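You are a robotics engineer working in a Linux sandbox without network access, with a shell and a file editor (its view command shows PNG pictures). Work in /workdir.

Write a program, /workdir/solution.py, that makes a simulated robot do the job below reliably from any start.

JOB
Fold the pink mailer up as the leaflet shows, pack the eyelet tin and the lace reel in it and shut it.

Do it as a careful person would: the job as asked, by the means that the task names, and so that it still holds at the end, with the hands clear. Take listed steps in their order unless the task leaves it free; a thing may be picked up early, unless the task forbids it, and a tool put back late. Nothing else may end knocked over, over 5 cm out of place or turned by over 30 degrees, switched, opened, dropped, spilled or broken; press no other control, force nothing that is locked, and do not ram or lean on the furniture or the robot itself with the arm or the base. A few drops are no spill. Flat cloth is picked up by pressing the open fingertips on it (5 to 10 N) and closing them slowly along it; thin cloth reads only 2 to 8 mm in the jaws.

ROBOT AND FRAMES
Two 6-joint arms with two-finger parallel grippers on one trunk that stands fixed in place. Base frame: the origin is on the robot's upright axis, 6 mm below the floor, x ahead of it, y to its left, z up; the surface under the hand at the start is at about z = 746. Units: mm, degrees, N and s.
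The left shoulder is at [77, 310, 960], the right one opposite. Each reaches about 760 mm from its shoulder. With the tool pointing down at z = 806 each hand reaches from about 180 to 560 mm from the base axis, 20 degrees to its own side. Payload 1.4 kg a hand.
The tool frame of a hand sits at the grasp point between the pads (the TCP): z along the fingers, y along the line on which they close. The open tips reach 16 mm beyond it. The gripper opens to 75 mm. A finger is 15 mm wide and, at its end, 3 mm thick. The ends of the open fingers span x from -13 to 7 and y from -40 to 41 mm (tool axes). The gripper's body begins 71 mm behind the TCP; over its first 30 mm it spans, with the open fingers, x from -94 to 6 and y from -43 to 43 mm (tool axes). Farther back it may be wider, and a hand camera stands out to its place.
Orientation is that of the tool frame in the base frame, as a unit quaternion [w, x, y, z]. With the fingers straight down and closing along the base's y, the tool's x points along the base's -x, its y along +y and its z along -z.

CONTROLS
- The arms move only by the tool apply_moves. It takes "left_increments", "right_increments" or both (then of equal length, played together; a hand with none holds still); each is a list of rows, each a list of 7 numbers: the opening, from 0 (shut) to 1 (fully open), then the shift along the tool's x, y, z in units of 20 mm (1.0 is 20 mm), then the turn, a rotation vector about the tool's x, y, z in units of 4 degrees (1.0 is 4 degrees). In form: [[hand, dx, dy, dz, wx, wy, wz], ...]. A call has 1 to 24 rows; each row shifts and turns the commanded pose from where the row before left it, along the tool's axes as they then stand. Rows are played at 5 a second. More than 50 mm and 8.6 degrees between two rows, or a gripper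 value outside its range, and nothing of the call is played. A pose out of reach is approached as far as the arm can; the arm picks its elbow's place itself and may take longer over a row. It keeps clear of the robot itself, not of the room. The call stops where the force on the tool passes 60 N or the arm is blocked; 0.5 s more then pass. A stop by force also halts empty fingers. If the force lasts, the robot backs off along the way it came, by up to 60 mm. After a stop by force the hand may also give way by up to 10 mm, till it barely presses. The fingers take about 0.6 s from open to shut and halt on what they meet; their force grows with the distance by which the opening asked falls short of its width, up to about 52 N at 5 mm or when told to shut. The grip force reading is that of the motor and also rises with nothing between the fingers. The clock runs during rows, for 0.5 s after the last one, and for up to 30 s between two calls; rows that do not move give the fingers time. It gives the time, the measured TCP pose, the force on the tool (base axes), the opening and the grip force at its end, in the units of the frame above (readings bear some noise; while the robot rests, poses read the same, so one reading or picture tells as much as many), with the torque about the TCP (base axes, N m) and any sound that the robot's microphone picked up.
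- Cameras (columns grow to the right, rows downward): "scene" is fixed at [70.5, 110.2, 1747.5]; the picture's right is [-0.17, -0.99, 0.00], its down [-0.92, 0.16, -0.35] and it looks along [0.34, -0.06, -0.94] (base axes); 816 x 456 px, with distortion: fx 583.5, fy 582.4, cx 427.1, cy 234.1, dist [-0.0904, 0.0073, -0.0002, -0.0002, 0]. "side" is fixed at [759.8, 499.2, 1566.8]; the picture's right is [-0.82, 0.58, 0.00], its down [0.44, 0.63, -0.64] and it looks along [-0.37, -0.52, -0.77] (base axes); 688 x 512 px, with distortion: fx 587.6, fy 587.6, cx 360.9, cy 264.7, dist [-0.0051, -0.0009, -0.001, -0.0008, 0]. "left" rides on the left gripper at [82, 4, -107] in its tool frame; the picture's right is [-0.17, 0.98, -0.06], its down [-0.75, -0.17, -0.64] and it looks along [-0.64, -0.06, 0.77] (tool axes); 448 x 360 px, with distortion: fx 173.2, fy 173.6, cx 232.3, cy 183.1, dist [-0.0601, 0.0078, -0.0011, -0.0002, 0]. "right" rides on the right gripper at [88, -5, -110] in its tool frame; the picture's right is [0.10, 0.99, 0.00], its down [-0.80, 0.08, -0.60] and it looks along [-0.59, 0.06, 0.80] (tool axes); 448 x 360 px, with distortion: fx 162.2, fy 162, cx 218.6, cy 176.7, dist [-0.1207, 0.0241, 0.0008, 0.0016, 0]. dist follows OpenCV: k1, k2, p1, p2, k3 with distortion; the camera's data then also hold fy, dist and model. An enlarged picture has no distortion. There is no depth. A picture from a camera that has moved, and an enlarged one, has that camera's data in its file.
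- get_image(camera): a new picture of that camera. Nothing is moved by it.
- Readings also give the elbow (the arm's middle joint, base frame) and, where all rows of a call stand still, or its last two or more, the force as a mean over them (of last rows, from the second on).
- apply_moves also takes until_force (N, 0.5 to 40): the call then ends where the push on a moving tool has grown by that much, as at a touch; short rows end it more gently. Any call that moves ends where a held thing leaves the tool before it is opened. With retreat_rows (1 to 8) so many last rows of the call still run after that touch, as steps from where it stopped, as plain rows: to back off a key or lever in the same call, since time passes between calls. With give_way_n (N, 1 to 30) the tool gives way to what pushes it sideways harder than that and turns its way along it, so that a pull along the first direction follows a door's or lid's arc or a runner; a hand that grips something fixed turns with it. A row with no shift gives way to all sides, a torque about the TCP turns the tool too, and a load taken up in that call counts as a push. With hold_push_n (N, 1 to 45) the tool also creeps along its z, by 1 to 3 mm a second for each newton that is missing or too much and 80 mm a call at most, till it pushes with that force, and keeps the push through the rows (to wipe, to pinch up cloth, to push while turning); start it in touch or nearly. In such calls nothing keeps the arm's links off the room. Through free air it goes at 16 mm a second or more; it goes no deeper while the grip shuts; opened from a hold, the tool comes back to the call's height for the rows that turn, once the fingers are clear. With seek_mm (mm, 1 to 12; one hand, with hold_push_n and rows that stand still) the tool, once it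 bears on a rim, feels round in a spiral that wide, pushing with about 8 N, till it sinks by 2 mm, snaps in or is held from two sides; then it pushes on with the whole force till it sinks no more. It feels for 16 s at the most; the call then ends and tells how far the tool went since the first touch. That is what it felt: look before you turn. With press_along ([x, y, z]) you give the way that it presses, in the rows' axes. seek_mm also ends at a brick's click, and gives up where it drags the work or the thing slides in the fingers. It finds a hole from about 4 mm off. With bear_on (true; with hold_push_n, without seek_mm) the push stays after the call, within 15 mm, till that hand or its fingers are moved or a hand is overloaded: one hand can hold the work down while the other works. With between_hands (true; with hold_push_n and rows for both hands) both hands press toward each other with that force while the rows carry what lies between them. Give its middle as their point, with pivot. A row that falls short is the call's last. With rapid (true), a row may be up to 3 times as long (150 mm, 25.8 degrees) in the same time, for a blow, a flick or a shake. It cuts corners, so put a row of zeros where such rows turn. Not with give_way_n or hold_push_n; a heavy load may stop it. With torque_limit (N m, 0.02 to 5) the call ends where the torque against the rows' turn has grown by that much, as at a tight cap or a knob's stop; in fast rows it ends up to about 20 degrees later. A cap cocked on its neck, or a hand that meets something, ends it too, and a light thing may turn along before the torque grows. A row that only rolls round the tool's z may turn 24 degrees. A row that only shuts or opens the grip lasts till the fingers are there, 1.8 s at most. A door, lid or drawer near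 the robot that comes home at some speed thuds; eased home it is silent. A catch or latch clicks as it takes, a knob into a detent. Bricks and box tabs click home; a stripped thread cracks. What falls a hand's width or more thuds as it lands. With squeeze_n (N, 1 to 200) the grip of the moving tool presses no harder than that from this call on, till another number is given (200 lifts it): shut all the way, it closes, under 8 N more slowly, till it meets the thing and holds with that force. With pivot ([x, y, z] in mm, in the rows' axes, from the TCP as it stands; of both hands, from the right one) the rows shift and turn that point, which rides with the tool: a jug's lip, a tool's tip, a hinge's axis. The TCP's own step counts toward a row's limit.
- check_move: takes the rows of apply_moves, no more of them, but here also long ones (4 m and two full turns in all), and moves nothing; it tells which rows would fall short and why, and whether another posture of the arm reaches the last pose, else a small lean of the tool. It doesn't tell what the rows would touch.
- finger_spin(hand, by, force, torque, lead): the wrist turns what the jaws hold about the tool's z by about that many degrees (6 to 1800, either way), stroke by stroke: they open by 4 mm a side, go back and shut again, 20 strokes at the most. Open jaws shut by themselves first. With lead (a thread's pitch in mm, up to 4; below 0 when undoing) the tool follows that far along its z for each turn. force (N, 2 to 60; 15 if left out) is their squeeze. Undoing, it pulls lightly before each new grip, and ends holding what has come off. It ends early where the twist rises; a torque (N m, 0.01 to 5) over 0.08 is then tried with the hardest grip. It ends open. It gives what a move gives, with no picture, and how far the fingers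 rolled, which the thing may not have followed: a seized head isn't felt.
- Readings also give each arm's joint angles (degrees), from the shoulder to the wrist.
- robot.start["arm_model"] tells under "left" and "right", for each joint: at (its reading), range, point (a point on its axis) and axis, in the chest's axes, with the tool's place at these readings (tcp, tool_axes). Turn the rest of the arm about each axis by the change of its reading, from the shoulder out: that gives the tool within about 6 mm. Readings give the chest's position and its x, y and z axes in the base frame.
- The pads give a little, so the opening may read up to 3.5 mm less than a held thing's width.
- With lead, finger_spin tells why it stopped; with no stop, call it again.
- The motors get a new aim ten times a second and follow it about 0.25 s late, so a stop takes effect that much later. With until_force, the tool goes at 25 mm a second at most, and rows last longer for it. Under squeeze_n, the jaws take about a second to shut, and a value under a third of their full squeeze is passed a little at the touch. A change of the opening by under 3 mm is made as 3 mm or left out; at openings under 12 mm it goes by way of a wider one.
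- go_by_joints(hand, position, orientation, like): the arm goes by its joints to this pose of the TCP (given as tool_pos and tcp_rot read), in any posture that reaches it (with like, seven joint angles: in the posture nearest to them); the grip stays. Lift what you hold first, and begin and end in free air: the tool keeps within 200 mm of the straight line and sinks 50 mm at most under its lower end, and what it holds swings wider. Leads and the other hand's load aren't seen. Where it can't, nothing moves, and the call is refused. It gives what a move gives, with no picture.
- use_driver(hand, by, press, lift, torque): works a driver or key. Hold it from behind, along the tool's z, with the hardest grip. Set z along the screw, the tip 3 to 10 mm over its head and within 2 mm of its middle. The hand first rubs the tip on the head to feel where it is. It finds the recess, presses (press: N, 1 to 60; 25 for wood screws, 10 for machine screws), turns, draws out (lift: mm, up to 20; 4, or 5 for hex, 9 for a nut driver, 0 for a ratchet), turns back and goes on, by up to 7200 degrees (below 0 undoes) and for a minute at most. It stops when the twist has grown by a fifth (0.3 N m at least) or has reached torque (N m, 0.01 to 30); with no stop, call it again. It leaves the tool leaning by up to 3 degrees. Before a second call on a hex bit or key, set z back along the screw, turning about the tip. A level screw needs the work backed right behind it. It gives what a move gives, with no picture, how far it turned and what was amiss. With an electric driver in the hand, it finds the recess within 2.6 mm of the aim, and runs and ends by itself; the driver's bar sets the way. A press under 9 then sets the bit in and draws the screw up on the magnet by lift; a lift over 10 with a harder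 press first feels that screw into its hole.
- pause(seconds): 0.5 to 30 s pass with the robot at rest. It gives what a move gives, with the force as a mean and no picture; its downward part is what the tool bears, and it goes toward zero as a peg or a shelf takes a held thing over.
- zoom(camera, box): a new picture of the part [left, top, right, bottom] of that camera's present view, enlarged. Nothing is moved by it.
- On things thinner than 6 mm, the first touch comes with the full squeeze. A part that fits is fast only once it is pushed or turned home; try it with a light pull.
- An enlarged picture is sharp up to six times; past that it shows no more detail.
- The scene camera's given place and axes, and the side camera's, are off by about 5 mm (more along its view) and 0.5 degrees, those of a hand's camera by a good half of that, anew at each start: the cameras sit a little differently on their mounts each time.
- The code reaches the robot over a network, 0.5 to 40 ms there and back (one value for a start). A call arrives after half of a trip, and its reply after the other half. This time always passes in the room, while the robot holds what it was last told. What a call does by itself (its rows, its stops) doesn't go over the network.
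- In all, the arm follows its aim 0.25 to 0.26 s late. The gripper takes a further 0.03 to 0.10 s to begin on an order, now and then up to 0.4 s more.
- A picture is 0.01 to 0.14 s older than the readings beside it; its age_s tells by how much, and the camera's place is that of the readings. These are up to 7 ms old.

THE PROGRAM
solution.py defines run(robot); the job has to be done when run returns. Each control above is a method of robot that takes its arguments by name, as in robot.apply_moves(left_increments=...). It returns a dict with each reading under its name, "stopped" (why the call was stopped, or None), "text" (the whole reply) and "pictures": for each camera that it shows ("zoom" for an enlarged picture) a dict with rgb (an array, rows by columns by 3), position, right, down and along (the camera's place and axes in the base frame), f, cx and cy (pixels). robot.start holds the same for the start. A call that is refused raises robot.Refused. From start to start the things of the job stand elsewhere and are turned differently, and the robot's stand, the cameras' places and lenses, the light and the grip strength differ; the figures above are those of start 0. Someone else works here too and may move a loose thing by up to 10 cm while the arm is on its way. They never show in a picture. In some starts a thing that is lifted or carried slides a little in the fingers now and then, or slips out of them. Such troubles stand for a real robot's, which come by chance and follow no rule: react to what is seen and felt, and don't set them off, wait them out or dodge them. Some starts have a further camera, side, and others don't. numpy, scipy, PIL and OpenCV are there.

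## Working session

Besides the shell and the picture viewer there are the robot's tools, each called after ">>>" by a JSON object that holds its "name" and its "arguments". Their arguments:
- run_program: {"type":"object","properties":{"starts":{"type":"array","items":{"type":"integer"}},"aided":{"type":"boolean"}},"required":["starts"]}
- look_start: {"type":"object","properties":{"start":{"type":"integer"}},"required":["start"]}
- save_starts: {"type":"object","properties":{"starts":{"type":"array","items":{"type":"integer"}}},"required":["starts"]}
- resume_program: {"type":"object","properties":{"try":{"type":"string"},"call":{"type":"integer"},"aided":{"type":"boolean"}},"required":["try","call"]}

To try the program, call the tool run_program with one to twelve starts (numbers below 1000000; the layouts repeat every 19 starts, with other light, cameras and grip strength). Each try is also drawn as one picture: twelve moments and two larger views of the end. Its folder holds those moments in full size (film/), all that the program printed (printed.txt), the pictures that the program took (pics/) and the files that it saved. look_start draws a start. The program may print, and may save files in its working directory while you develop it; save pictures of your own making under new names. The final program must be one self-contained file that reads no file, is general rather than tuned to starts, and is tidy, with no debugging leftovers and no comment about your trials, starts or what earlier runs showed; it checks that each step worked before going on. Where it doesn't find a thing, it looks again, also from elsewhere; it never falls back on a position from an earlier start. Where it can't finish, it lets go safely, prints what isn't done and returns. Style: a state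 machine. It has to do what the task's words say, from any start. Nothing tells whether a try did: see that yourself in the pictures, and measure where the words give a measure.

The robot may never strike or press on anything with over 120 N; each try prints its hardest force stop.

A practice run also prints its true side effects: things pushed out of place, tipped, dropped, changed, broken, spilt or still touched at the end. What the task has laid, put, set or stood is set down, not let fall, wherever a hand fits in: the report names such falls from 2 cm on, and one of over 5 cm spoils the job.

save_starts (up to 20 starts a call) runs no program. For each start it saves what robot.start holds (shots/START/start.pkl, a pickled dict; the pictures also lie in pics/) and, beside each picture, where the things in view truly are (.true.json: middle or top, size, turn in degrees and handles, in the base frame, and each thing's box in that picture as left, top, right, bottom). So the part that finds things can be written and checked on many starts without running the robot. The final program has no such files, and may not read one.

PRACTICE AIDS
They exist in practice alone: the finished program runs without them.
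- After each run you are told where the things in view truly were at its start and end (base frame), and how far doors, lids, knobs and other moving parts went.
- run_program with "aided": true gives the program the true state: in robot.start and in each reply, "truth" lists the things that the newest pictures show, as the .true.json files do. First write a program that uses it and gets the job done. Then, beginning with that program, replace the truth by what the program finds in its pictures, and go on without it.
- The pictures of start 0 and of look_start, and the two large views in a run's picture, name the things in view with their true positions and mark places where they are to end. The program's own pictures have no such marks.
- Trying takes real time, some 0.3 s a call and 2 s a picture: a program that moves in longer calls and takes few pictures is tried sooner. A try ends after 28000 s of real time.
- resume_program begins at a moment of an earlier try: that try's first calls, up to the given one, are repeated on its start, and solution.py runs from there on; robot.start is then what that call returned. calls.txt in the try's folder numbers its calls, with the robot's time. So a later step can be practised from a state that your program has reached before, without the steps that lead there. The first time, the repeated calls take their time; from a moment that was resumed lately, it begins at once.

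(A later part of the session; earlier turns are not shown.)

```bash
cd /workdir && cat src/h_fold.py
```

```text
# ---------------------------------------------------------------- folding the tray

CORNER = vec(6.5, 0, 16)
PINCH = vec(0, 0, 8)
SETTING_TIME = 6


def press_down(arm, x, y, grip, rotation=None):
    """Queues holding the card on the table with both fingertips."""
    arm.to((x, y, 110), along(arm, 38) if rotation is None else rotation, CORNER, grip, pace=40)
    arm.to((x, y, 10))
    arm.to((x, y, CARD / 2), force=-EZ, pace=3)
    arm.to(force=-14 * EZ, rows=3)


def let_up(arm):
    arm.to(rows=3)
    arm.by(10 * EZ, pace=5)
    arm.by(100 * EZ)


def pinch(body, arm, place, squeeze=18):
    """Shuts the fingers on one layer of card."""
    arm.to(place, grip=0, rows=7)
    body.play(squeeze_n=squeeze)
    if not arm.holds(0.8, 4):
        body.pause(1)
    if not arm.holds(0.8, 5):
        raise Trouble(f'the {arm.hand} fingers missed the card')


class Hinge:
    """A flat panel that turns about a crease: a point of the crease, the way the panel runs and its length."""

    def __init__(self, point, way, length):
        self.point, self.way, self.length = vec(*point, 0), vec(*way, 0), length
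        self.axis = np.cross(self.way, EZ)

    def turned(self, angle, out, up=0):
        return turn(angle * self.axis) @ (out * self.way + up * EZ)

    def place(self, angle, out, up=0):
        return self.point + self.turned(angle, out, up)

    def angle_of(self, place):
        return np.degrees(np.arctan2(place[2] + 1, (place - self.point) @ self.way))

    def pad(self, rotation, height=0):
        """The point on the shut fingers that faces the panel's edge, at a height over their tips."""
        x, y, _ = -self.way @ rotation
        return 6.5 if max(x, -rotation[2, 0]) > 0.1 else 0.7, np.sign(y) * (3 + 0.135 * height), 16 - height


def lift_edge(body, arm, hinge, rotation, top, push=5, roll=0.6):
    """Presses a fingertip against a flat panel's cut edge and lifts the panel by friction to an angle."""
    length, way = hinge.length, hinge.way
    arm.to(hinge.place(0, length + 8, 90), rotation, hinge.pad(rotation), 0, pace=40)
    arm.to(hinge.place(0, length + 8, 5))
    body.play()
    arm.to(hinge.place(0, length + 5, -2.5), force=-EZ, pace=2)
    arm.to(hinge.place(0, length + 4, -2.5), force=-6 * EZ)
    body.play()
    for out, inward, down in ((3, 0, 2.5), (-1, 2, 2.5), (-2, push + 2, 3), (-2, push + 2, 5), (-2, push, 3)):
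        arm.to(hinge.place(0, length + out, -3), force=-inward * way - down * EZ, pace=2)
    body.play()
    reached = aim = 0
    lift = push / 4
    for _ in range(8):
        for aim in np.linspace(aim, min(reached + 18, top + 3), 4)[1:]:
            arm.to(hinge.place(aim, length - 2, -1.5), turn(roll * min(aim, 55) * hinge.axis) @ rotation,
                   force=hinge.turned(aim, -push, lift), pace=9, swing=5)
        body.play()
        reached = hinge.angle_of(arm.place())
        lift += 0.1 * (aim - reached)
        if reached > top - 3:
            break
    for out in (0, 3, 12):
        arm.to(hinge.place(min(reached, top + 5), length + out))
    arm.by(hinge.turned(top, 8), rotation=rotation)


def push_over(body, arm, hinge, rotation, rest, leans, push, end=174):
    """Lays a panel that stands a little open over flat, and holds it there till its crease has set."""
    def leaning(angle):
        return turn(-np.interp(angle, (90, 150), leans) * hinge.axis) @ rotation

    length, way = hinge.length, hinge.way
    height = min(length * sin(rest) - 2, 12)
    edge = hinge.place(rest, length, -1.5)
    arm.to(edge + 12 * way + 10 * EZ, leaning(0), hinge.pad(rotation, height), 0)
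    arm.to(edge + 10 * way)
    body.play()
    arm.to(edge + 3 * way, pace=3)
    arm.to(edge, force=-2 * way, pace=3)
    arm.to(force=-push * way)
    body.play()
    for angle in np.arange(rest + 5, 91, 7):
        inward = np.interp(angle, (50, 80), (push, 0))
        arm.to(hinge.place(angle, length - 1, -1.5), force=hinge.turned(angle, -inward, 1.5), pace=12)
    for angle in (*range(100, end - 1, 9), end, end):
        arm.to(hinge.place(angle, length - height, -1.5), leaning(angle), hinge.pad(rotation),
               force=hinge.turned(angle, 0, angle / 30), pace=12)
    body.play()
    body.pause(SETTING_TIME)
    for angle in np.linspace(end - 14, 0.43 * end, 7):
        arm.to(hinge.place(angle, length - height, -1.5), leaning(angle), pace=15)
    arm.by(60 * EZ)


def fold_back_ear(job, arm, hold=(0, 50), heading=0, back=0):
    """The other hand, turned by a heading, holds the blank down at a place on its own side."""
    holder, s = job.other(arm), arm.sign
    hinge = Hinge((75, 75 * s), (0, s), 45)
    press_down(holder, hold[0], -hold[1] * s, 45, turn(heading * EZ) @ along(holder, 38))
    job.body.play()
    lift_edge(job.body, arm, hinge, turn(20 * s * EZ) @ across(arm), 42, 5, 0.5)
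    push_over(job.body, arm, hinge, across(arm, back), 15, (12, 0), 4)
    job.stand_back(arm)
    job.body.play()
    let_up(holder)
    job.angles[arm.hand + ' back ear'] = 102


def on_back_ear(arm, angle):
    return vec(49, 75 * arm.sign, 0) + turn(-angle * EY) @ vec(39, 0, 29)


def take_back_ear(job, arm, back):
    beside = on_back_ear(arm, job.angles['back']) - 4 * arm.sign * EY
    arm.to(beside + turn(-back * EY) @ vec(-15, 0, 70), across(arm, back), PINCH, 30, pace=40)
    arm.to(beside + turn(-back * EY) @ vec(0, 0, 30))
    arm.to(beside, pace=10)
    job.body.play()
    pinch(job.body, arm, on_back_ear(arm, job.angles['back']))


def swing_back_wall(job, arm, back, end):
    """Pinches the standing back ear and turns the back wall up by it. The hand keeps its hold."""
    start = job.angles['back']
    take_back_ear(job, arm, back)
    for angle in np.linspace(start, end, int((end - start) / 5) + 2):
        arm.to(on_back_ear(arm, angle), across(arm, back + angle - start), force=turn(-angle * EY) @ vec(-0.6, 0, 0.8))
    job.body.play()
    job.angles['back'] = end


def leave_pinch(arm, grip=24):
    """Queues opening the fingers, drawing them up along the card and going out to the hand's own side."""
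    jaws = arm.goal[:3, 1] @ arm.work[:3, :3]
    arm.to(grip=grip, rows=3)
    arm.by(55 * unit(EZ - jaws[2] * jaws))
    arm.by((0, 30 * arm.sign, 15))


def raise_back_wall(job):
    start = job.angles['back']
    back = max(start - 38, -8)
    press_down(job.left, -25, 35, 36)
    job.body.play()
    swing_back_wall(job, job.right, back, start + 50 - back)
    job.body.pause(SETTING_TIME)
    leave_pinch(job.right)
    job.stand_back(job.right)
    job.body.play()
    let_up(job.left)
    job.angles['back'] *= 0.45


def tip_on_lid(job, arm):
    """Presses the back wall flat, so that the base rocks up off the table."""
    hinge, start = Hinge((49, 15 * arm.sign), (1, 0), 61), job.angles['back']
    arm.to(hinge.place(start, 50, 12) + 60 * EZ, along(arm, 38), CORNER + 16 * arm.sign * EY, 29, pace=40)
    arm.to(hinge.place(start, 50, 12))
    for angle in np.linspace(start, 0, 9):
        arm.to(hinge.place(angle, 50, CARD / 2), pace=6)
    arm.to(force=-10 * EZ, rows=2)


def raise_front_wall(job):
    """Takes the front wall in the air, and keeps it up while the base comes down again."""
    body, arm, holder = job.body, job.right, job.left

    def hold(base, wall, out=42):
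        return vec(49 - 98 * cos(base) - out * cos(wall), 36 * arm.sign, 98 * sin(base) + out * sin(wall))

    tip_on_lid(job, holder)
    start, steep = job.angles['back'], 60
    job.angles.update(base=start)
    body.play()
    rotation = along(arm, 35, 90 - steep)
    arm.to(hold(start, start) + 55 * vec(-cos(steep), 0, sin(steep)), rotation, PINCH, 60, pace=40)
    arm.to(hold(start, start), pace=15)
    body.play(squeeze_n=200)
    for angle in np.linspace(start, steep, 5):
        arm.to(hold(angle, angle), grip=np.interp(angle, (start, steep), (60, 20)))
    pinch(body, arm, None, 22)
    let_up(holder)
    job.stand_back(holder)
    body.play()
    for share in np.linspace(0, 1, 12):
        wall = steep + share * (95 - steep)
        arm.to(hold(steep * (1 - share), wall), along(arm, 35, 90 - wall), force=-3 * share * EZ)
    job.angles.update(base=0, back=start)
    body.play()
    arm.to(hold(0, 78), along(arm, 35, 12))
    leave_pinch(arm, 50)
    job.angles['front'] = 55


def hold_base(job, arm):
    press_down(arm, 22, 5, 30, along(arm, 38, -8))
    arm.to(force=(-2, 0, -15))
    job.body.play()
    job.angles['base'] = 0


def set_base_down(job):
    hold_base(job, job.left)
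    let_up(job.left)


def fold_front_wall(job):
    arm, holder = job.right, job.left
    hold_base(job, holder)
    arm.to((-100, -30, 100), along(arm, 35), CORNER, 0, pace=40)
    push_over(job.body, arm, Hinge((-49, -30), (-1, 0), 61.5), along(arm, 35), job.angles['front'], (0, 28), 1.5, 150)
    job.stand_back(arm)
    job.body.play()
    let_up(holder)
    job.angles['front'] = 100


def hold_front_wall(job, arm):
    """Holds the mailer down by its front wall, and that upright."""
    hinge = Hinge((-49, 48 * arm.sign), (-1, 0), 61.5)
    above = hinge.place(job.angles['front'], 110)
    arm.to(above, along(arm, 36), TIP, 46, pace=40)
    arm.to(hinge.place(job.angles['front'], 45) - 8 * arm.sign * EY - 4 * EZ, pace=15)
    job.body.play()
    arm.to(hinge.place(91, 41) - 8 * arm.sign * EY, along(arm, 36, -1))
    pinch(job.body, arm, None)
    arm.to(force=-8 * EZ, rows=2)
    job.body.play()
    job.angles['front'] = 91


def brace(holder, arm, share=1):
    """Queues for the holding hand the force that meets the other hand's push."""
    push = share * arm.force @ holder.work[:3, :3]
    holder.to(force=(-push[0], -push[1], holder.force[2]), rows=len(arm.queue) - len(holder.queue))


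def lead(job, arm, places, axes, rotations, force):
    """Pushes held card along a path. The aim stays just ahead of the finger, and the force follows its lag."""
    holder, last, aim, reached = job.other(arm), len(places) - 1, 0, 0
    for _ in range(last):
        for aim in range(aim + 1, min(reached + 3, last) + 1) or [aim]:
            arm.to(places[aim], rotations[aim], force=axes[aim] @ force)
        brace(holder, arm)
        job.body.play()
        lag = arm.lag() - holder.lag() * (1, 1, 0)
        reached = np.linalg.norm(places - (places[aim] - lag), axis=1).argmin()
        force = force + 0.07 * lag @ axes[aim]
        if aim == last and reached >= last - 1:
            return
        if np.linalg.norm(force) > 11:
            break
    raise Trouble(f'the card does not give way to the {arm.hand} finger')


def sweep_flat(job, arm, crease, way, side, radius, rotation, gap=0):
    """Sweeps a flap of an upright panel round with one finger, and pinches it flat on the panel till it has set."""
    body, holder, grip = job.body, job.other(arm), min(74, radius + 24)
    finger = (0, np.sign(rotation[:, 1] @ side) * (grip / 2 + 1.5), 16)

    def ahead(angle):
        return cos(angle) * side - sin(angle) * way

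    def behind(angle):
        clear = 1.5 + 3 * abs(cos(angle)) + 9 * abs(sin(angle))
        return crease + radius * ahead(angle - 90) - clear * ahead(angle)

    arm.to(behind(-22) + 75 * EZ, rotation, finger, grip, pace=40)
    arm.to(behind(-22), pace=15)
    body.play(squeeze_n=200)
    arm.to(behind(0), pace=6)
    angles = range(0, 161, 8)
    lead(job, arm, [behind(angle) for angle in angles],
         [np.column_stack([ahead(angle - 100), ahead(angle - 10)]) for angle in angles], [rotation] * len(angles), vec(0, 2))
    flat = crease - (radius + 4) * way
    for width in range(int(grip) - 10, 14, -10):
        arm.to(flat + (min((behind(160) - crease) @ side, width - 3) - width / 2) * side, point=TIP, grip=width,
               force=-side)
    arm.to(flat + max(gap / 2 - 2, 1.5) * side, grip=gap, rows=6)
    brace(holder, arm)
    body.play(squeeze_n=22)
    body.pause(SETTING_TIME)
    arm.to(flat + 6 * way + 5 * side, grip=24, rows=2)
    arm.to(crease - 12 * way + 4 * side, grip=44, rows=3)
    arm.to(crease + 30 * way, pace=12)
    arm.by(75 * EZ)


def fold_front_ear(job, arm):
    holder, s = job.other(arm), arm.sign
    hold_front_wall(job, holder)
    sweep_flat(job, arm, vec(-49, 75 * s, 18), s * EY, EX, 33, along(arm, 35))
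    job.stand_back(arm)
    job.body.play()
    leave_pinch(holder)
    job.angles[arm.hand + ' front ear'] = 102


def inner_wall(arm, outer, top, inner):
    return panel_poses({arm.hand + ' outer': outer, arm.hand + ' top': top, arm.hand + ' inner': inner})[arm.hand + ' inner']


def follow(job, arm, holder):
    """Shifts the working hand's frame by as much as the holding hand has given way."""
    arm.work = job.mailer @ frame(origin=-holder.lag() * (1, 1, 0))


def lift_side_wall(job, arm):
    """Tilts the mailer to get a finger under its side wall, stands that up and creases its top."""
    body, holder, s = job.body, job.other(arm), arm.sign
    spot, finger = vec(-28, 161 * s, -CARD / 2), vec(6.5, -2 * s, 16)
    hold_front_wall(job, holder)
    held = inverse(job.mailer) @ holder.goal
    tilted = about(vec(0, -205 * s, 0), 10 * s * EX) @ held
    holder.to(apply(tilted, holder.point), tilted[:3, :3], swing=2)
    under = vec(spot[0], 178 * s, 32)
    arm.to(under + (0, 50 * s, 70), across(arm, 20, 45), finger, 0, pace=40)
    arm.to(under + (0, 45 * s, 8))
    body.play()
    arm.to(under, pace=10)
    body.play()
    holder.to(apply(held, holder.point), held[:3, :3], rows=8)
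    holder.to(force=-8 * EZ, rows=2)
    arm.to(apply(inner_wall(arm, 55, 0, 0), spot), rows=8, force=(0, -0.7 * s, 0.5))
    for outer in (67, 79, 90):
        arm.to(apply(inner_wall(arm, outer, 0, 0), spot), across(arm, 20, 45 - (outer - 55) / 2), force=-1.5 * s * EY)
    brace(holder, arm)
    body.play()
    for top in range(10, 101, 15):
        follow(job, arm, holder)
        pose = inner_wall(arm, 90, top, 10)
        arm.to(apply(pose, spot), force=4 * pose[:3, 2] - s * EY, rows=2)
        brace(holder, arm)
        if top % 30 == 10:
            body.play()
    body.pause(SETTING_TIME)
    for angle in (80, 65, 50, 40):
        arm.to(apply(inner_wall(arm, angle, angle, 0), spot), pace=15)
        brace(holder, arm)
    arm.by((0, 25 * s, 40))
    job.stand_back(arm)
    body.play()
    leave_pinch(holder)
    job.angles.update({arm.hand + ' outer': 50, arm.hand + ' top': 50, arm.hand + ' inner': 5})


def stand_outer_wall(job, arm, spot, back):
    """Queues standing the outer wall up: by the inner wall, or with the outer finger if that is bent far over."""
    s, finger = arm.sign, (6.5, -38 * arm.sign, 16)
    outer, top, inner = (job.angles[f'{arm.hand} {name}'] for name in ('outer', 'top', 'inner'))
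    if top + inner < 75:
        first = apply(inner_wall(arm, outer - 10, top, inner), spot)
        arm.to(first + 60 * EZ, across(arm, back, 20), finger, 74, pace=40)
        arm.to(first)
        for angle in np.linspace(outer, 90, 6):
            arm.to(apply(inner_wall(arm, angle, top + (angle - outer) / 3, inner), spot), force=(0, -s * angle / 60, -0.5))
    else:
        arm.to((spot[0], 125 * s, 150), across(arm, back, 34), finger, 74, pace=40)
        arm.to((spot[0], 125 * s, 82))
        arm.to((spot[0], 20 * s, 82), force=-2.5 * s * EY, pace=10)


def roll_side_wall(job, arm):
    """Rolls the inner wall over the ears with one finger, and pinches the two walls together."""
    body, s, back = job.body, arm.sign, 25
    spot = vec(-12, 192 * s, -CARD / 2)

    def roll(top, inner, lean, inward):
        pose = inner_wall(arm, 90, top, inner)
        tip = apply(pose, spot)
        grip = (82 - s * tip[1]) / cos(lean)
        arm.to(tip, across(arm, back, lean), (6.5, -s * grip / 2, 16), grip, (0, -inward * s, 2 * pose[2, 2]), 8, rows=2)

    stand_outer_wall(job, arm, spot, back)
    roll(75, 18, 20, 1.5)
    body.play(squeeze_n=16)
    for step in ((80, 22, 19, 1.5), (85, 28, 17, 1), (88, 40, 14, 1), (86, 55, 10, 0), (84, 70, 6, 0), (78, 84, 0, 0)):
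        roll(*step)
    body.play()
    low = 9 + np.clip(arm.lag()[2], -4, 2)
    for squeeze in (26, 36, 46):
        arm.to((spot[0], 70 * s, low), across(arm, back, -2), CORNER, 27, force=-EZ, rows=3)
        arm.to((spot[0], 72 * s, low), grip=0, rows=2)
        arm.to((spot[0], 74 * s, low + 5), across(arm, back, 5), force=EZ, rows=6)
        body.play(squeeze_n=squeeze)
        if arm.holds(6, 10.5):
            return
    raise Trouble(f'the {arm.hand} walls do not close')


def draw_tab_in(job, arm):
    """Slides the fingers down the pinched walls, ever more loosely, till the inner wall's tab clicks into its slot."""
    for squeeze, force in ((8, 16), (5, 20), (3, 20)):
        arm.to(rotation=across(arm, 25), rows=2)
        arm.to(force=-force * EZ, rows=6)
        job.body.play(squeeze_n=squeeze)
        if 'click' in job.body.news:
            break
    arm.to(arm.place(), rows=2)


def lock_side_wall(job, arm):
    """The other hand holds the back wall upright if it isn't yet, or else the front wall."""
    holder, s = job.other(arm), arm.sign
    if job.angles['back'] < 75:
        swing_back_wall(job, holder, job.angles['back'] - 37, 87)
        job.glance('back')
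    else:
        hold_front_wall(job, holder)
    job.body.news = ''
    roll_side_wall(job, arm)
    draw_tab_in(job, arm)
    for grip, height in ((36, 12), (50, 25), (74, 50), (74, 85)):
        arm.to((-12, 85 * s, height), across(arm, 25, height / 5), (6.5, s * grip / 2, 16), grip, pace=10, rows=2)
    arm.by((0, 60 * s, 40))
    job.stand_back(arm)
    job.body.play()
    leave_pinch(holder)
    job.angles.update({arm.hand + ' outer': 90, arm.hand + ' top': 87, arm.hand + ' inner': 93})
    job.pressed.discard(arm.hand)


def press_tab_home(job, arm):
    """Presses on the top of a side wall, which seats its tab in the slot."""
    s = arm.sign
    arm.to((-15, 150 * s, 95), along(arm, 20, 15), TIP, 24, pace=40)
    arm.to((-8, 80 * s, 80), along(arm, 3))
    arm.to((-8, 73 * s, 68))
    job.body.play()
    arm.by(arm.lag() * EY - 4 * EZ, force=-EZ, pace=2)
    arm.to(force=-20 * EZ, rows=6)
    job.body.play()
    if arm.place()[2] > 45:
        job.pressed.add(arm.hand)
    arm.to(rows=3)
    arm.by(15 * EZ, pace=8)
    arm.to((-15, 160 * s, 90), along(arm, 20, 15))
```

```bash
cd /workdir && cat src/i_room.py src/j_lid.py
```

```text
# ---------------------------------------------------------------- making room for a step

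HOME = vec(390, -30)
AMPLE = 10
LEAST_ELBOW = 46
THING_RADIUS = {'lace reel': 27, 'eyelet tin': 38}
ON_TABLE = vec((-40, 60, 0), (-40, -60, 0), (40, 78, 0), (40, -78, 0))


class DryArm(Arm):
    """An arm that only notes where its moves end."""

    def __init__(self, arm):
        vars(self).update(vars(arm), queue=[], stop=None)

    def pose(self):
        return self.goal

    def holds(self, least, most):
        return True

    def add(self, goal, force, _):
        self.goal, self.force = goal, force
        self.queue.append(self.stop)

    def to(self, *where, **how):
        super().to(*where, **how)
        self.stop = self.queue[-1] = (self, self.goal, self.point, self.force, self.work)


class Rehearsal(Job):
    """A step that is gone through without moving, to tell by how many millimetres it clears its limits."""

    def __init__(self, job, *acts, avoid=()):
        vars(self).update(vars(job), body=self, angles=dict(job.angles), things=dict(job.things),
                          pressed=set(job.pressed), news='click')
        self.arms = {hand: DryArm(arm) for hand, arm in job.body.arms.items()}
        self.left, self.right = self.arms.values()
        self.avoid, self.stages, self.shapes = avoid, {}, {}
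        for act in acts:
            act(self)
            self.stand_back(self.left, self.right)
            self.play()
        self.stages, self.shapes = list(self.stages.values()), np.unique(np.vstack(list(self.shapes.values())).round(), axis=0)

    def play(self, **_):
        paths = [arm.queue or [arm.stop] for arm in self.arms.values()]
        for row in range(max(map(len, paths))):
            stops = [stop for path in paths if (stop := path[min(row, len(path) - 1)])]
            self.stages[tuple(map(id, stops))] = stops
        self.shapes[(*self.angles.values(), *self.mailer.flat)] = self.card()
        self.left.queue, self.right.queue = [], []

    def stand_back(self, *arms):
        for arm in arms:
            arm.stop = None
            arm.queue.append(None)

    def pause(self, _):
        pass

    glance = pause

    def stage_margin(self, stops, motion):
        margins, both = [AMPLE], []
        for arm, goal, point, force, work in stops:
            q, room = arm.joints_at(motion @ goal)
            read = arm.read_joints(q)[0]
            middles, radii = arm.balls(q)
            both.append((middles, radii))
            margins += [2 * room + 4, q[2] - LEAST_ELBOW, (self.table.gaps(middles) - radii).min() + 12,
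                        chest_gap(arm_balls(arm.hand, read + arm.yielding(read, point, force))) - CHEST_ROOM - 4]
            if len(self.avoid):
                margins.append((cdist(middles, apply(work, self.avoid)).min(1) - radii).min())
        return min(margins + [arm_gap(*both) + 4] if len(both) == 2 else margins)

    def arm_margin(self, margin, floor, motion=np.eye(4)):
        """The least of a margin and those of the arms; the reckoning ends as soon as it is under the floor."""
        for index, stops in enumerate(list(self.stages)):
            if margin <= floor:
                break
            if (less := self.stage_margin(stops, motion)) < margin:
                margin = less
                self.stages.insert(0, self.stages.pop(index))
        return margin

    def margin(self, floor=-np.inf, motion=np.eye(4)):
        """The margin of card and arms, with the mailer moved."""
        return self.arm_margin(min(self.table.gaps(apply(motion, self.shapes)).min() + 12,
                                   self.table.inset(apply(motion @ self.mailer, ON_TABLE)).min()), floor, motion)

    def low_points(self):
        """Points where card or a hand comes as low as the things' tops."""
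        hands = [apply(goal, HAND_BALLS[:, :3]) + HAND_BALLS[:, 3:] * unit((x, y, -1))
                 for stops in self.stages for _, goal, *_ in stops for x in (-1, 1) for y in (-1, 1)]
        points = np.vstack([self.shapes, *hands])
        return points[points[:, 2] < self.table.height + THING_HEIGHT + 6]


def choose(options, cost, margin):
    """The option whose margin, less its cost, is greatest, and that margin."""
    best = (-np.inf, None, -np.inf)
    for option in sorted(options, key=cost):
        floor = best[0] + cost(option)
        if floor >= AMPLE:
            break
        if (value := min(margin(option, floor), AMPLE)) > floor:
            best = (value - cost(option), option, value)
    return best[1:]


def raised_card(job):
    card = job.card()
    return card[card[:, 2] > job.table.height + 14]


def way_to(job, spot, count):
    return [blend(job.mailer, spot, share, vec(60, 0, 0)) for share in np.arange(1, count + 1) / count]


def best_spot(job, rehearsal):
    """The mailer's pose that suits a step best of those that it can be slid to, and its margin."""
    card, back = job.card(), inverse(job.mailer)
    now = min(job.table.gaps(card).min(), -2)

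    def margin(spot, floor):
        value = rehearsal.margin(floor, spot @ back)
        for pose in way_to(job, spot, 6) if value > floor else ():
            value = min(value, job.table.gaps(apply(pose @ back, card)).min() - now + 15)
        return value

    spots = [frame(turn(yaw * EZ), (x, y, job.mailer[2, 3]))
             for x in range(260, 441, 10) for y in range(-150, 121, 20) for yaw in range(-20, 21, 5)]
    return choose(spots, lambda spot: np.linalg.norm(spot[:2, 3] - HOME) / 25 + 8 * abs(spot[1, 0]), margin)


def pull_blank(job, spot):
    """Draws the flat blank nearer, with the fingertips on the table behind its side walls."""
    arms = job.left, job.right
    for arm in arms:
        arm.to((64, 170 * arm.sign, 90), across(arm, 30), CORNER, 0, pace=40)
        arm.to((64, 170 * arm.sign, 8))
    job.body.play()
    for arm in arms:
        arm.to((62, 170 * arm.sign, -2), force=-EZ, pace=3)
        arm.to((45, 170 * arm.sign, -3), force=(-3, 0, -6), pace=4)
    for pose in way_to(job, spot, 4):
        job.set_mailer(pose)
        for arm in arms:
            arm.to((45, 170 * arm.sign, -3), force=(-3, 0, -6), pace=7)
        job.body.play()
    for arm in arms:
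        arm.to(arm.place() + 8 * EX, rows=2)
        let_up(arm)


def fold_first_ear(job):
    """Folds the back ear that is easier to reach where the blank lies, or first draws the blank nearer."""
    def cost(option):
        (_, hold, heading, back), pull = option
        return hold[0] / 30 + abs(heading) / 20 + abs(back) / 4 + (pull and 5 + pull / 30)

    def margin(option, floor):
        spot = job.mailer @ frame(origin=-option[1] * EX)
        on_table = job.table.inset(apply(spot, ON_TABLE)).min() if option[1] else AMPLE
        return rehearsal(*option[0]).arm_margin(on_table, floor, spot @ inverse(job.mailer))

    @functools.cache
    def rehearsal(hand, *stance):
        return Rehearsal(job, lambda dry: fold_back_ear(dry, dry.arms[hand], *stance))

    stances = itertools.product(HANDS, ((0, 50), (30, 70), (80, 60)), (0, -25, 25, -50, 50), (0, -10, 12))
    ((hand, *stance), pull), _ = choose(itertools.product(stances, (0, 40, 60, 80, 100, 130)), cost, margin)
    if pull:
        pull_blank(job, job.mailer @ frame(origin=-pull * EX))
    else:
        fold_back_ear(job, job.body.arms[hand], *stance)


def slide_mailer(job, spot, hand, lean):
    """Slides the mailer over the table by its front wall or, with the hand leaning back, by a back ear."""
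    arm = job.body.arms[hand]
    if lean is None:
        hold_front_wall(job, arm)
    else:
        take_back_ear(job, arm, lean)
    arm.by(4 * EZ, rows=2)
    held = inverse(job.mailer) @ arm.goal
    for pose in way_to(job, spot, 4):
        job.set_mailer(pose)
        arm.to(apply(held, arm.point), held[:3, :3], pace=8, swing=2)
    arm.by(-3 * EZ, rows=2)
    job.body.play()
    leave_pinch(arm)


def handles(job):
    """The ways to take hold of the mailer."""
    if job.angles['front'] > 70:
        return [(hand, None) for hand in HANDS]
    return [(hand, lean) for hand in HANDS for lean in (0, 15, 30) if job.angles[hand + ' back ear'] > 70]


def shift_mailer(job, spot):
    handle, _ = choose(handles(job), lambda handle: (handle[1] or 0) / 15,
                       lambda handle, floor: Rehearsal(job, lambda dry: slide_mailer(dry, spot, *handle)).arm_margin(AMPLE, floor))
    slide_mailer(job, spot, *handle)


# ---------------------------------------------------------------- moving and packing the things

GRASP = vec(0, 0, 10)
PACK_LEAN = 35
Grasp = namedtuple('Grasp', 'hand heading lean width askew')


def shoulder_bearing(hand, place):
    return np.degrees(np.arctan2(place[1] - 300 * SIGN[hand], place[0] - 60))


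def grasps(job, name, leans):
    """The ways to take a thing that are within reach. The tin squares itself up in jaws that are a little askew."""
    thing = job.things[name]
    for hand, lean, off in itertools.product(HANDS, leans, range(-180, 180, 10)):
        heading, askew, width = (thing.yaw + off + 180) % 360 - 180, 0, 49
        if 'tin' in name:
            askew, width = abs((off + 45) % 90 - 45), 42 if abs(cos(off)) > 0.7 else 60
        grasp, arm = Grasp(hand, heading, lean, width * thing.scale, askew), job.body.arms[hand]
        rotation = turn(heading * EZ) @ across(arm, lean)
        if askew <= (20 if width < 50 else 0) and abs(heading - shoulder_bearing(hand, thing.place)) < 100:
            if arm.joints_at(frame(rotation, thing.place + 10 * EZ - rotation @ GRASP))[1] > -8:
                yield grasp


def awkwardness(grasp, place):
    return (abs(grasp.heading - shoulder_bearing(grasp.hand, place)) / 40 + grasp.askew / 5 + abs(grasp.lean - 30) / 10
            + 4 * (grasp.width > 55) - SIGN[grasp.hand] * place[1] / 100)


def over(arm, place, heading, lean, height, **how):
    """Queues bringing the jaws to a thing's place on the table, or so much higher."""
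    arm.work = np.eye(4)
    low = 1.5 + (CORNER - GRASP) @ vec(sin(lean), 0, cos(lean))
    arm.to(place + (low + height) * EZ, turn(heading * EZ) @ across(arm, lean), GRASP, **how)


def carry_low(job, name, grasp, place, heading):
    """Queues carrying a thing close over the table."""
    arm, start = job.body.arms[grasp.hand], job.things[name].place
    way = np.linspace(start, place, 30)
    gaps = [np.linalg.norm(way - thing.place, axis=1) - 35 for other, thing in job.loose_things().items() if other != name]
    height = np.interp(np.min([job.table.gaps(way), *gaps]), (-30, -10, 35, 36), (48, 30, 30, 14))
    for share in np.linspace(0, 1, 5):
        over(arm, start + share * (place - start), grasp.heading + share * (heading - grasp.heading), grasp.lean, height, pace=20)


def fetch_margin(job, name, grasp, place, heading, floor):
    def act(dry):
        for height in (60, 0):
            over(dry.arms[grasp.hand], job.things[name].place, grasp.heading, grasp.lean, height)
        carry_low(dry, name, grasp, place, heading)

    fingers = job.things[name].place + np.outer((-42, 42), turn(grasp.heading * EZ) @ EY)
    return Rehearsal(job, act, avoid=raised_card(job)).arm_margin(job.table.gaps(fingers).min() + 8, floor)


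def pick_up(job, name, grasp):
    """Looks at the thing once more from over it, and takes it."""
    body, arm, thing = job.body, job.body.arms[grasp.hand], job.things[name]
    park(body, job.other(arm))
    over(arm, thing.place, grasp.heading, grasp.lean, 60, grip=74, pace=40)
    arm.to()
    body.play(squeeze_n=200)
    near = find_thing(job.hand_view(arm), job.table, name, thing.place, 90)
    if near.match < GOOD_MATCH - 0.15 or np.linalg.norm(near.place - thing.place) > 15:
        raise Trouble(f'the {name} is no longer where it lay')
    job.things[name] = near
    over(arm, near.place, grasp.heading, grasp.lean, 24)
    body.play()
    over(arm, near.place + arm.lag() / 2, grasp.heading, grasp.lean, 0, pace=8)
    arm.to(grip=0, rows=7)
    body.play(squeeze_n=18)
    if not arm.holds(grasp.width - 9, grasp.width + 7):
        raise Trouble(f'the {arm.hand} fingers missed the {name}')


def carry_out(job, name, grasp):
    """Plays the queued moves of a hand that holds a thing."""
    job.body.play(loaded=True)
    if not job.body.arms[grasp.hand].holds(grasp.width - 10, grasp.width + 8):
        raise Trouble(f'the {name} has slipped')


def side_places(job, name, hand, zone):
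    """A few places for a thing on one side of the mailer, and the worth of each."""
    start, s = job.things[name].place, SIGN[hand]
    places = vec(*itertools.product(range(280, 651, 10), HOME[1] + s * np.arange(190, 461, 10), [start[2]]))
    zone = np.vstack([zone, *(DOT_POINTS + (*HOME + (x, 0), start[2]) for x in (-30, 30))])
    room = np.min([job.table.gaps(places) - 45, job.table.inset(places) - 45, cdist(places, zone).min(1) - 50,
                   *(np.linalg.norm(places - thing.place, axis=1) - 100
                     for other, thing in job.loose_things().items() if other != name)], 0)
    far = np.linalg.norm(places[:, :2] - HOME - (110, 260 * s), axis=1) + 0.3 * np.linalg.norm(places - start, axis=1)
    worth = np.minimum(room, AMPLE) - far / 25
    for _ in range(4):
        place = places[worth.argmax()]
        yield place, worth.max() + min(job.table.gaps(np.linspace(start, place, 30)).min() + 30, 0)
        worth[np.linalg.norm(places - place, axis=1) < 50] = -1e3


def set_aside(job, name, zone):
    """Puts a thing where it is clear of these points and easy to take."""
    places = {hand: list(side_places(job, name, hand, zone)) for hand in HANDS}
    ways = [(grasp, place, shoulder_bearing(grasp.hand, place) - 45 * SIGN[grasp.hand] * (grasp.width > 55), worth)
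            for grasp in grasps(job, name, (10, 20, 30, 38, 45)) for place, worth in places[grasp.hand]]
    if not ways:
        raise Trouble(f'the {name} is out of reach')
    (grasp, place, heading, _), _ = choose(ways, lambda way: awkwardness(way[0], job.things[name].place) - way[3] + AMPLE,
                                           lambda way, floor: fetch_margin(job, name, *way[:3], floor))
    arm = job.body.arms[grasp.hand]
    pick_up(job, name, grasp)
    carry_low(job, name, grasp, place, heading)
    over(arm, place, heading, grasp.lean, 0, pace=7)
    carry_out(job, name, grasp)
    arm.to(grip=74, rows=4)
    arm.by(60 * EZ)
    job.things[name] = job.things[name]._replace(place=place, yaw=heading + 90 * (grasp.width > 55))
    job.moved_aside.add(name)


def pack_grasp(job, name, tray):
    """The best grasp from which a thing can go straight into a tray at this pose, and its margin."""
    place = job.things[name].place
    return choose([grasp for grasp in grasps(job, name, [PACK_LEAN]) if grasp.width < 55 or 'reel' in name],
                  lambda grasp: awkwardness(grasp, place),
                  lambda grasp, floor: fetch_margin(job, name, grasp, *beside(tray, grasp.hand), floor))


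def beside(tray, hand):
    return apply(tray, (-5, 185 * SIGN[hand], -CARD / 2)), turn_of(tray[:3, :3])[2]


def pack(job, name):
    """Lowers a thing into the free half of the tray. The hand leans toward the middle to stay clear of the wall."""
    grasp, margin = pack_grasp(job, name, job.mailer)
    if grasp is None or margin < -3 and name not in job.moved_aside:
        set_aside(job, name, job.card())
        return
    arm = job.body.arms[grasp.hand]
    side = -np.sign(sum(job.packed.values())) or arm.sign
    pick_up(job, name, grasp)
    carry_low(job, name, grasp, *beside(job.mailer, grasp.hand))
    carry_out(job, name, grasp)
    arm.work, y = job.mailer, side * (52 - arm.width / 2)
    arm.to((-5, 140 * arm.sign, 92))
    arm.to((0, y, 90), across(arm, PACK_LEAN, -8 * side * arm.sign))
    arm.to((2, y, 45), pace=15)
    carry_out(job, name, grasp)
    arm.to(vec(2, y, 19) + arm.lag() / 2, pace=7)
    carry_out(job, name, grasp)
    arm.to(grip=arm.width + 7, rows=4)
    arm.by(25 * EZ, pace=8)
    arm.to((-5, y, 95))
    arm.to((-15, 200 * arm.sign, 105), across(arm, PACK_LEAN))
    job.things[name] = job.things[name]._replace(place=apply(job.mailer, (2, y, 0)))


# ---------------------------------------------------------------- shutting the lid

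ON_FLAP = vec(230, 12, -CARD / 2)


def on_lid(job, panel, point, **angles):
    return apply(panel_poses({**job.angles, **angles})[panel], point)


def take_lid(job, arm, panel, hold, out):
    """Pinches the standing lid, or its flap, from above."""
    rotation = along(arm, out, job.angles['back'] + job.angles['lid'] + job.angles['flap'] - 90)
    arm.to(on_lid(job, panel, (275, 130 * arm.sign, 0)), rotation, PINCH, 60, pace=40)
    arm.to(on_lid(job, panel, hold + (30, 22 * arm.sign, 0)))
    arm.to(on_lid(job, panel, hold), pace=15)
    job.body.play(squeeze_n=200)
    pinch(job.body, arm, None, 22)


def fold_wing(job, arm):
    holder, s = job.other(arm), arm.sign
    take_lid(job, holder, 'lid', vec(197, 44 * holder.sign, 0), 38)
    job.angles['lid'] = 90 - job.angles['back']
    holder.to(on_lid(job, 'lid', (197, 44 * holder.sign, 0)), along(holder, 38), force=-3 * EZ, rows=3)
    sweep_flat(job, arm, on_lid(job, 'lid', (153, 67 * s, 0)), s * EY, -EX, 33, along(arm, 58), 13)
    job.stand_back(arm)
    job.body.play()
    leave_pinch(holder)
    job.angles[arm.hand + ' wing'] = 100


def press_on_side_wall(arm):
    """Queues holding the tray down by the top of a side wall, clear of the lid's way."""
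    s = arm.sign
    arm.to((-10, 110 * s, 95), along(arm, 55), CORNER, 56, pace=40)
    arm.to((-10, 76 * s, 70))
    arm.to((-10, 76 * s, 62.5), force=-EZ, pace=3)
    arm.to(force=(0, -s, -14), rows=3)


def leave_side_wall(arm):
    arm.to(rows=3)
    arm.by((0, 30 * arm.sign, 25))


def crease_flap(job):
    """Pinches the tuck flap from above and turns it forward while the lid stays upright."""
    body, arm, holder = job.body, job.right, job.left
    hold, upright = vec(240, -25, 0), 90 - job.angles['back']

    def take(lid, flap, **how):
        arm.to(on_lid(job, 'flap', hold, lid=upright + lid, flap=flap), along(arm, 30, lid + flap), **how)
        brace(holder, arm)

    press_on_side_wall(holder)
    body.play()
    take_lid(job, arm, 'flap', hold, 30)
    for angle in np.linspace(job.angles['flap'], 88, 14):
        take(-angle / 11, angle, force=min(angle / 20, 1.2) * EX)
    body.play()
    body.pause(SETTING_TIME)
    for angle in (75, 65, 55, 50):
        take(0, angle)
    arm.to(grip=45, rows=3)
    arm.by(-60 * arm.goal[:3, 2] @ arm.work[:3, :3])
    arm.by(-70 * EY)
    body.play()
    leave_side_wall(holder)
    job.angles.update(lid=upright, flap=50)


def straddle(job, arm, lid, flap, inward, onward):
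    """Queues one fingertip on the flap and the other behind the lid, pushing toward the lid's hinge and round it."""
    poses = panel_poses({'back': 90, 'lid': lid, 'flap': flap})
    lean = np.interp(lid, (10, 70), (-8, 20))
    tip, normal = apply(poses['flap'], ON_FLAP), poses['lid'][:3, 2]
    span = (apply(poses['lid'], ON_FLAP) - tip) @ normal / (vec(cos(lean), 0, sin(lean)) @ normal)
    grip = span + np.interp(flap, (85, 108), (18, 0))
    arm.to(tip, along(arm, 35, lean), (6.5, -arm.sign * grip / 2, 16), grip,
           force=poses['lid'][:3, :3] @ vec(-inward, 0, onward), pace=8)
    brace(job.other(arm), arm, 0.5)


def tuck_flap(job):
    """Takes the corner of lid and flap between the fingers, leads the flap in behind the front wall, shuts the lid."""
    body, arm, holder = job.body, job.right, job.left
    lid, flap = job.angles['lid'] + job.angles['back'] - 90, job.angles['flap']
    press_on_side_wall(holder)
    first = on_lid(job, 'flap', ON_FLAP)
    arm.to(first + (0, 150 * arm.sign, 40), along(arm, 35, -8), (6.5, -20 * arm.sign, 16), 40, pace=40)
    arm.to(first + (8, 0, 20))
    body.play(squeeze_n=200)
    for share in np.linspace(0, 1, 9):
        straddle(job, arm, lid + 12 * share, flap + share * (110 - flap), 8 * share, 0)
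    body.play()
    body.pause(3)
    for angle in np.arange(lid + 15, 71, 3):
        straddle(job, arm, angle, 113, np.interp(angle, (20, 45, 60), (8, 5, 4)), 2.3)
        if angle % 12 < 3:
            body.play()
    body.play()
    rear = (6.5, arm.sign * arm.grip / 2, 16)
    spot = apply(inverse(job.mailer @ panel_poses({'back': 90, 'lid': angle})['lid']) @ arm.goal, rear)
    for angle, grip in ((70, 50), (73, 60), (78, 66), (84, 66), (90, 66)):
        arm.to(on_lid(job, 'lid', spot, back=90, lid=angle), along(arm, 35, 20), (6.5, arm.sign * grip / 2, 16), grip,
               force=-(angle - 58) / 4 * EZ, rows=2)
    holder.to(force=-12 * EZ, rows=5)
    leave_side_wall(holder)
    body.play()
    body.pause(SETTING_TIME)
    let_up(arm)
    job.angles.update(lid=91, flap=89)
```

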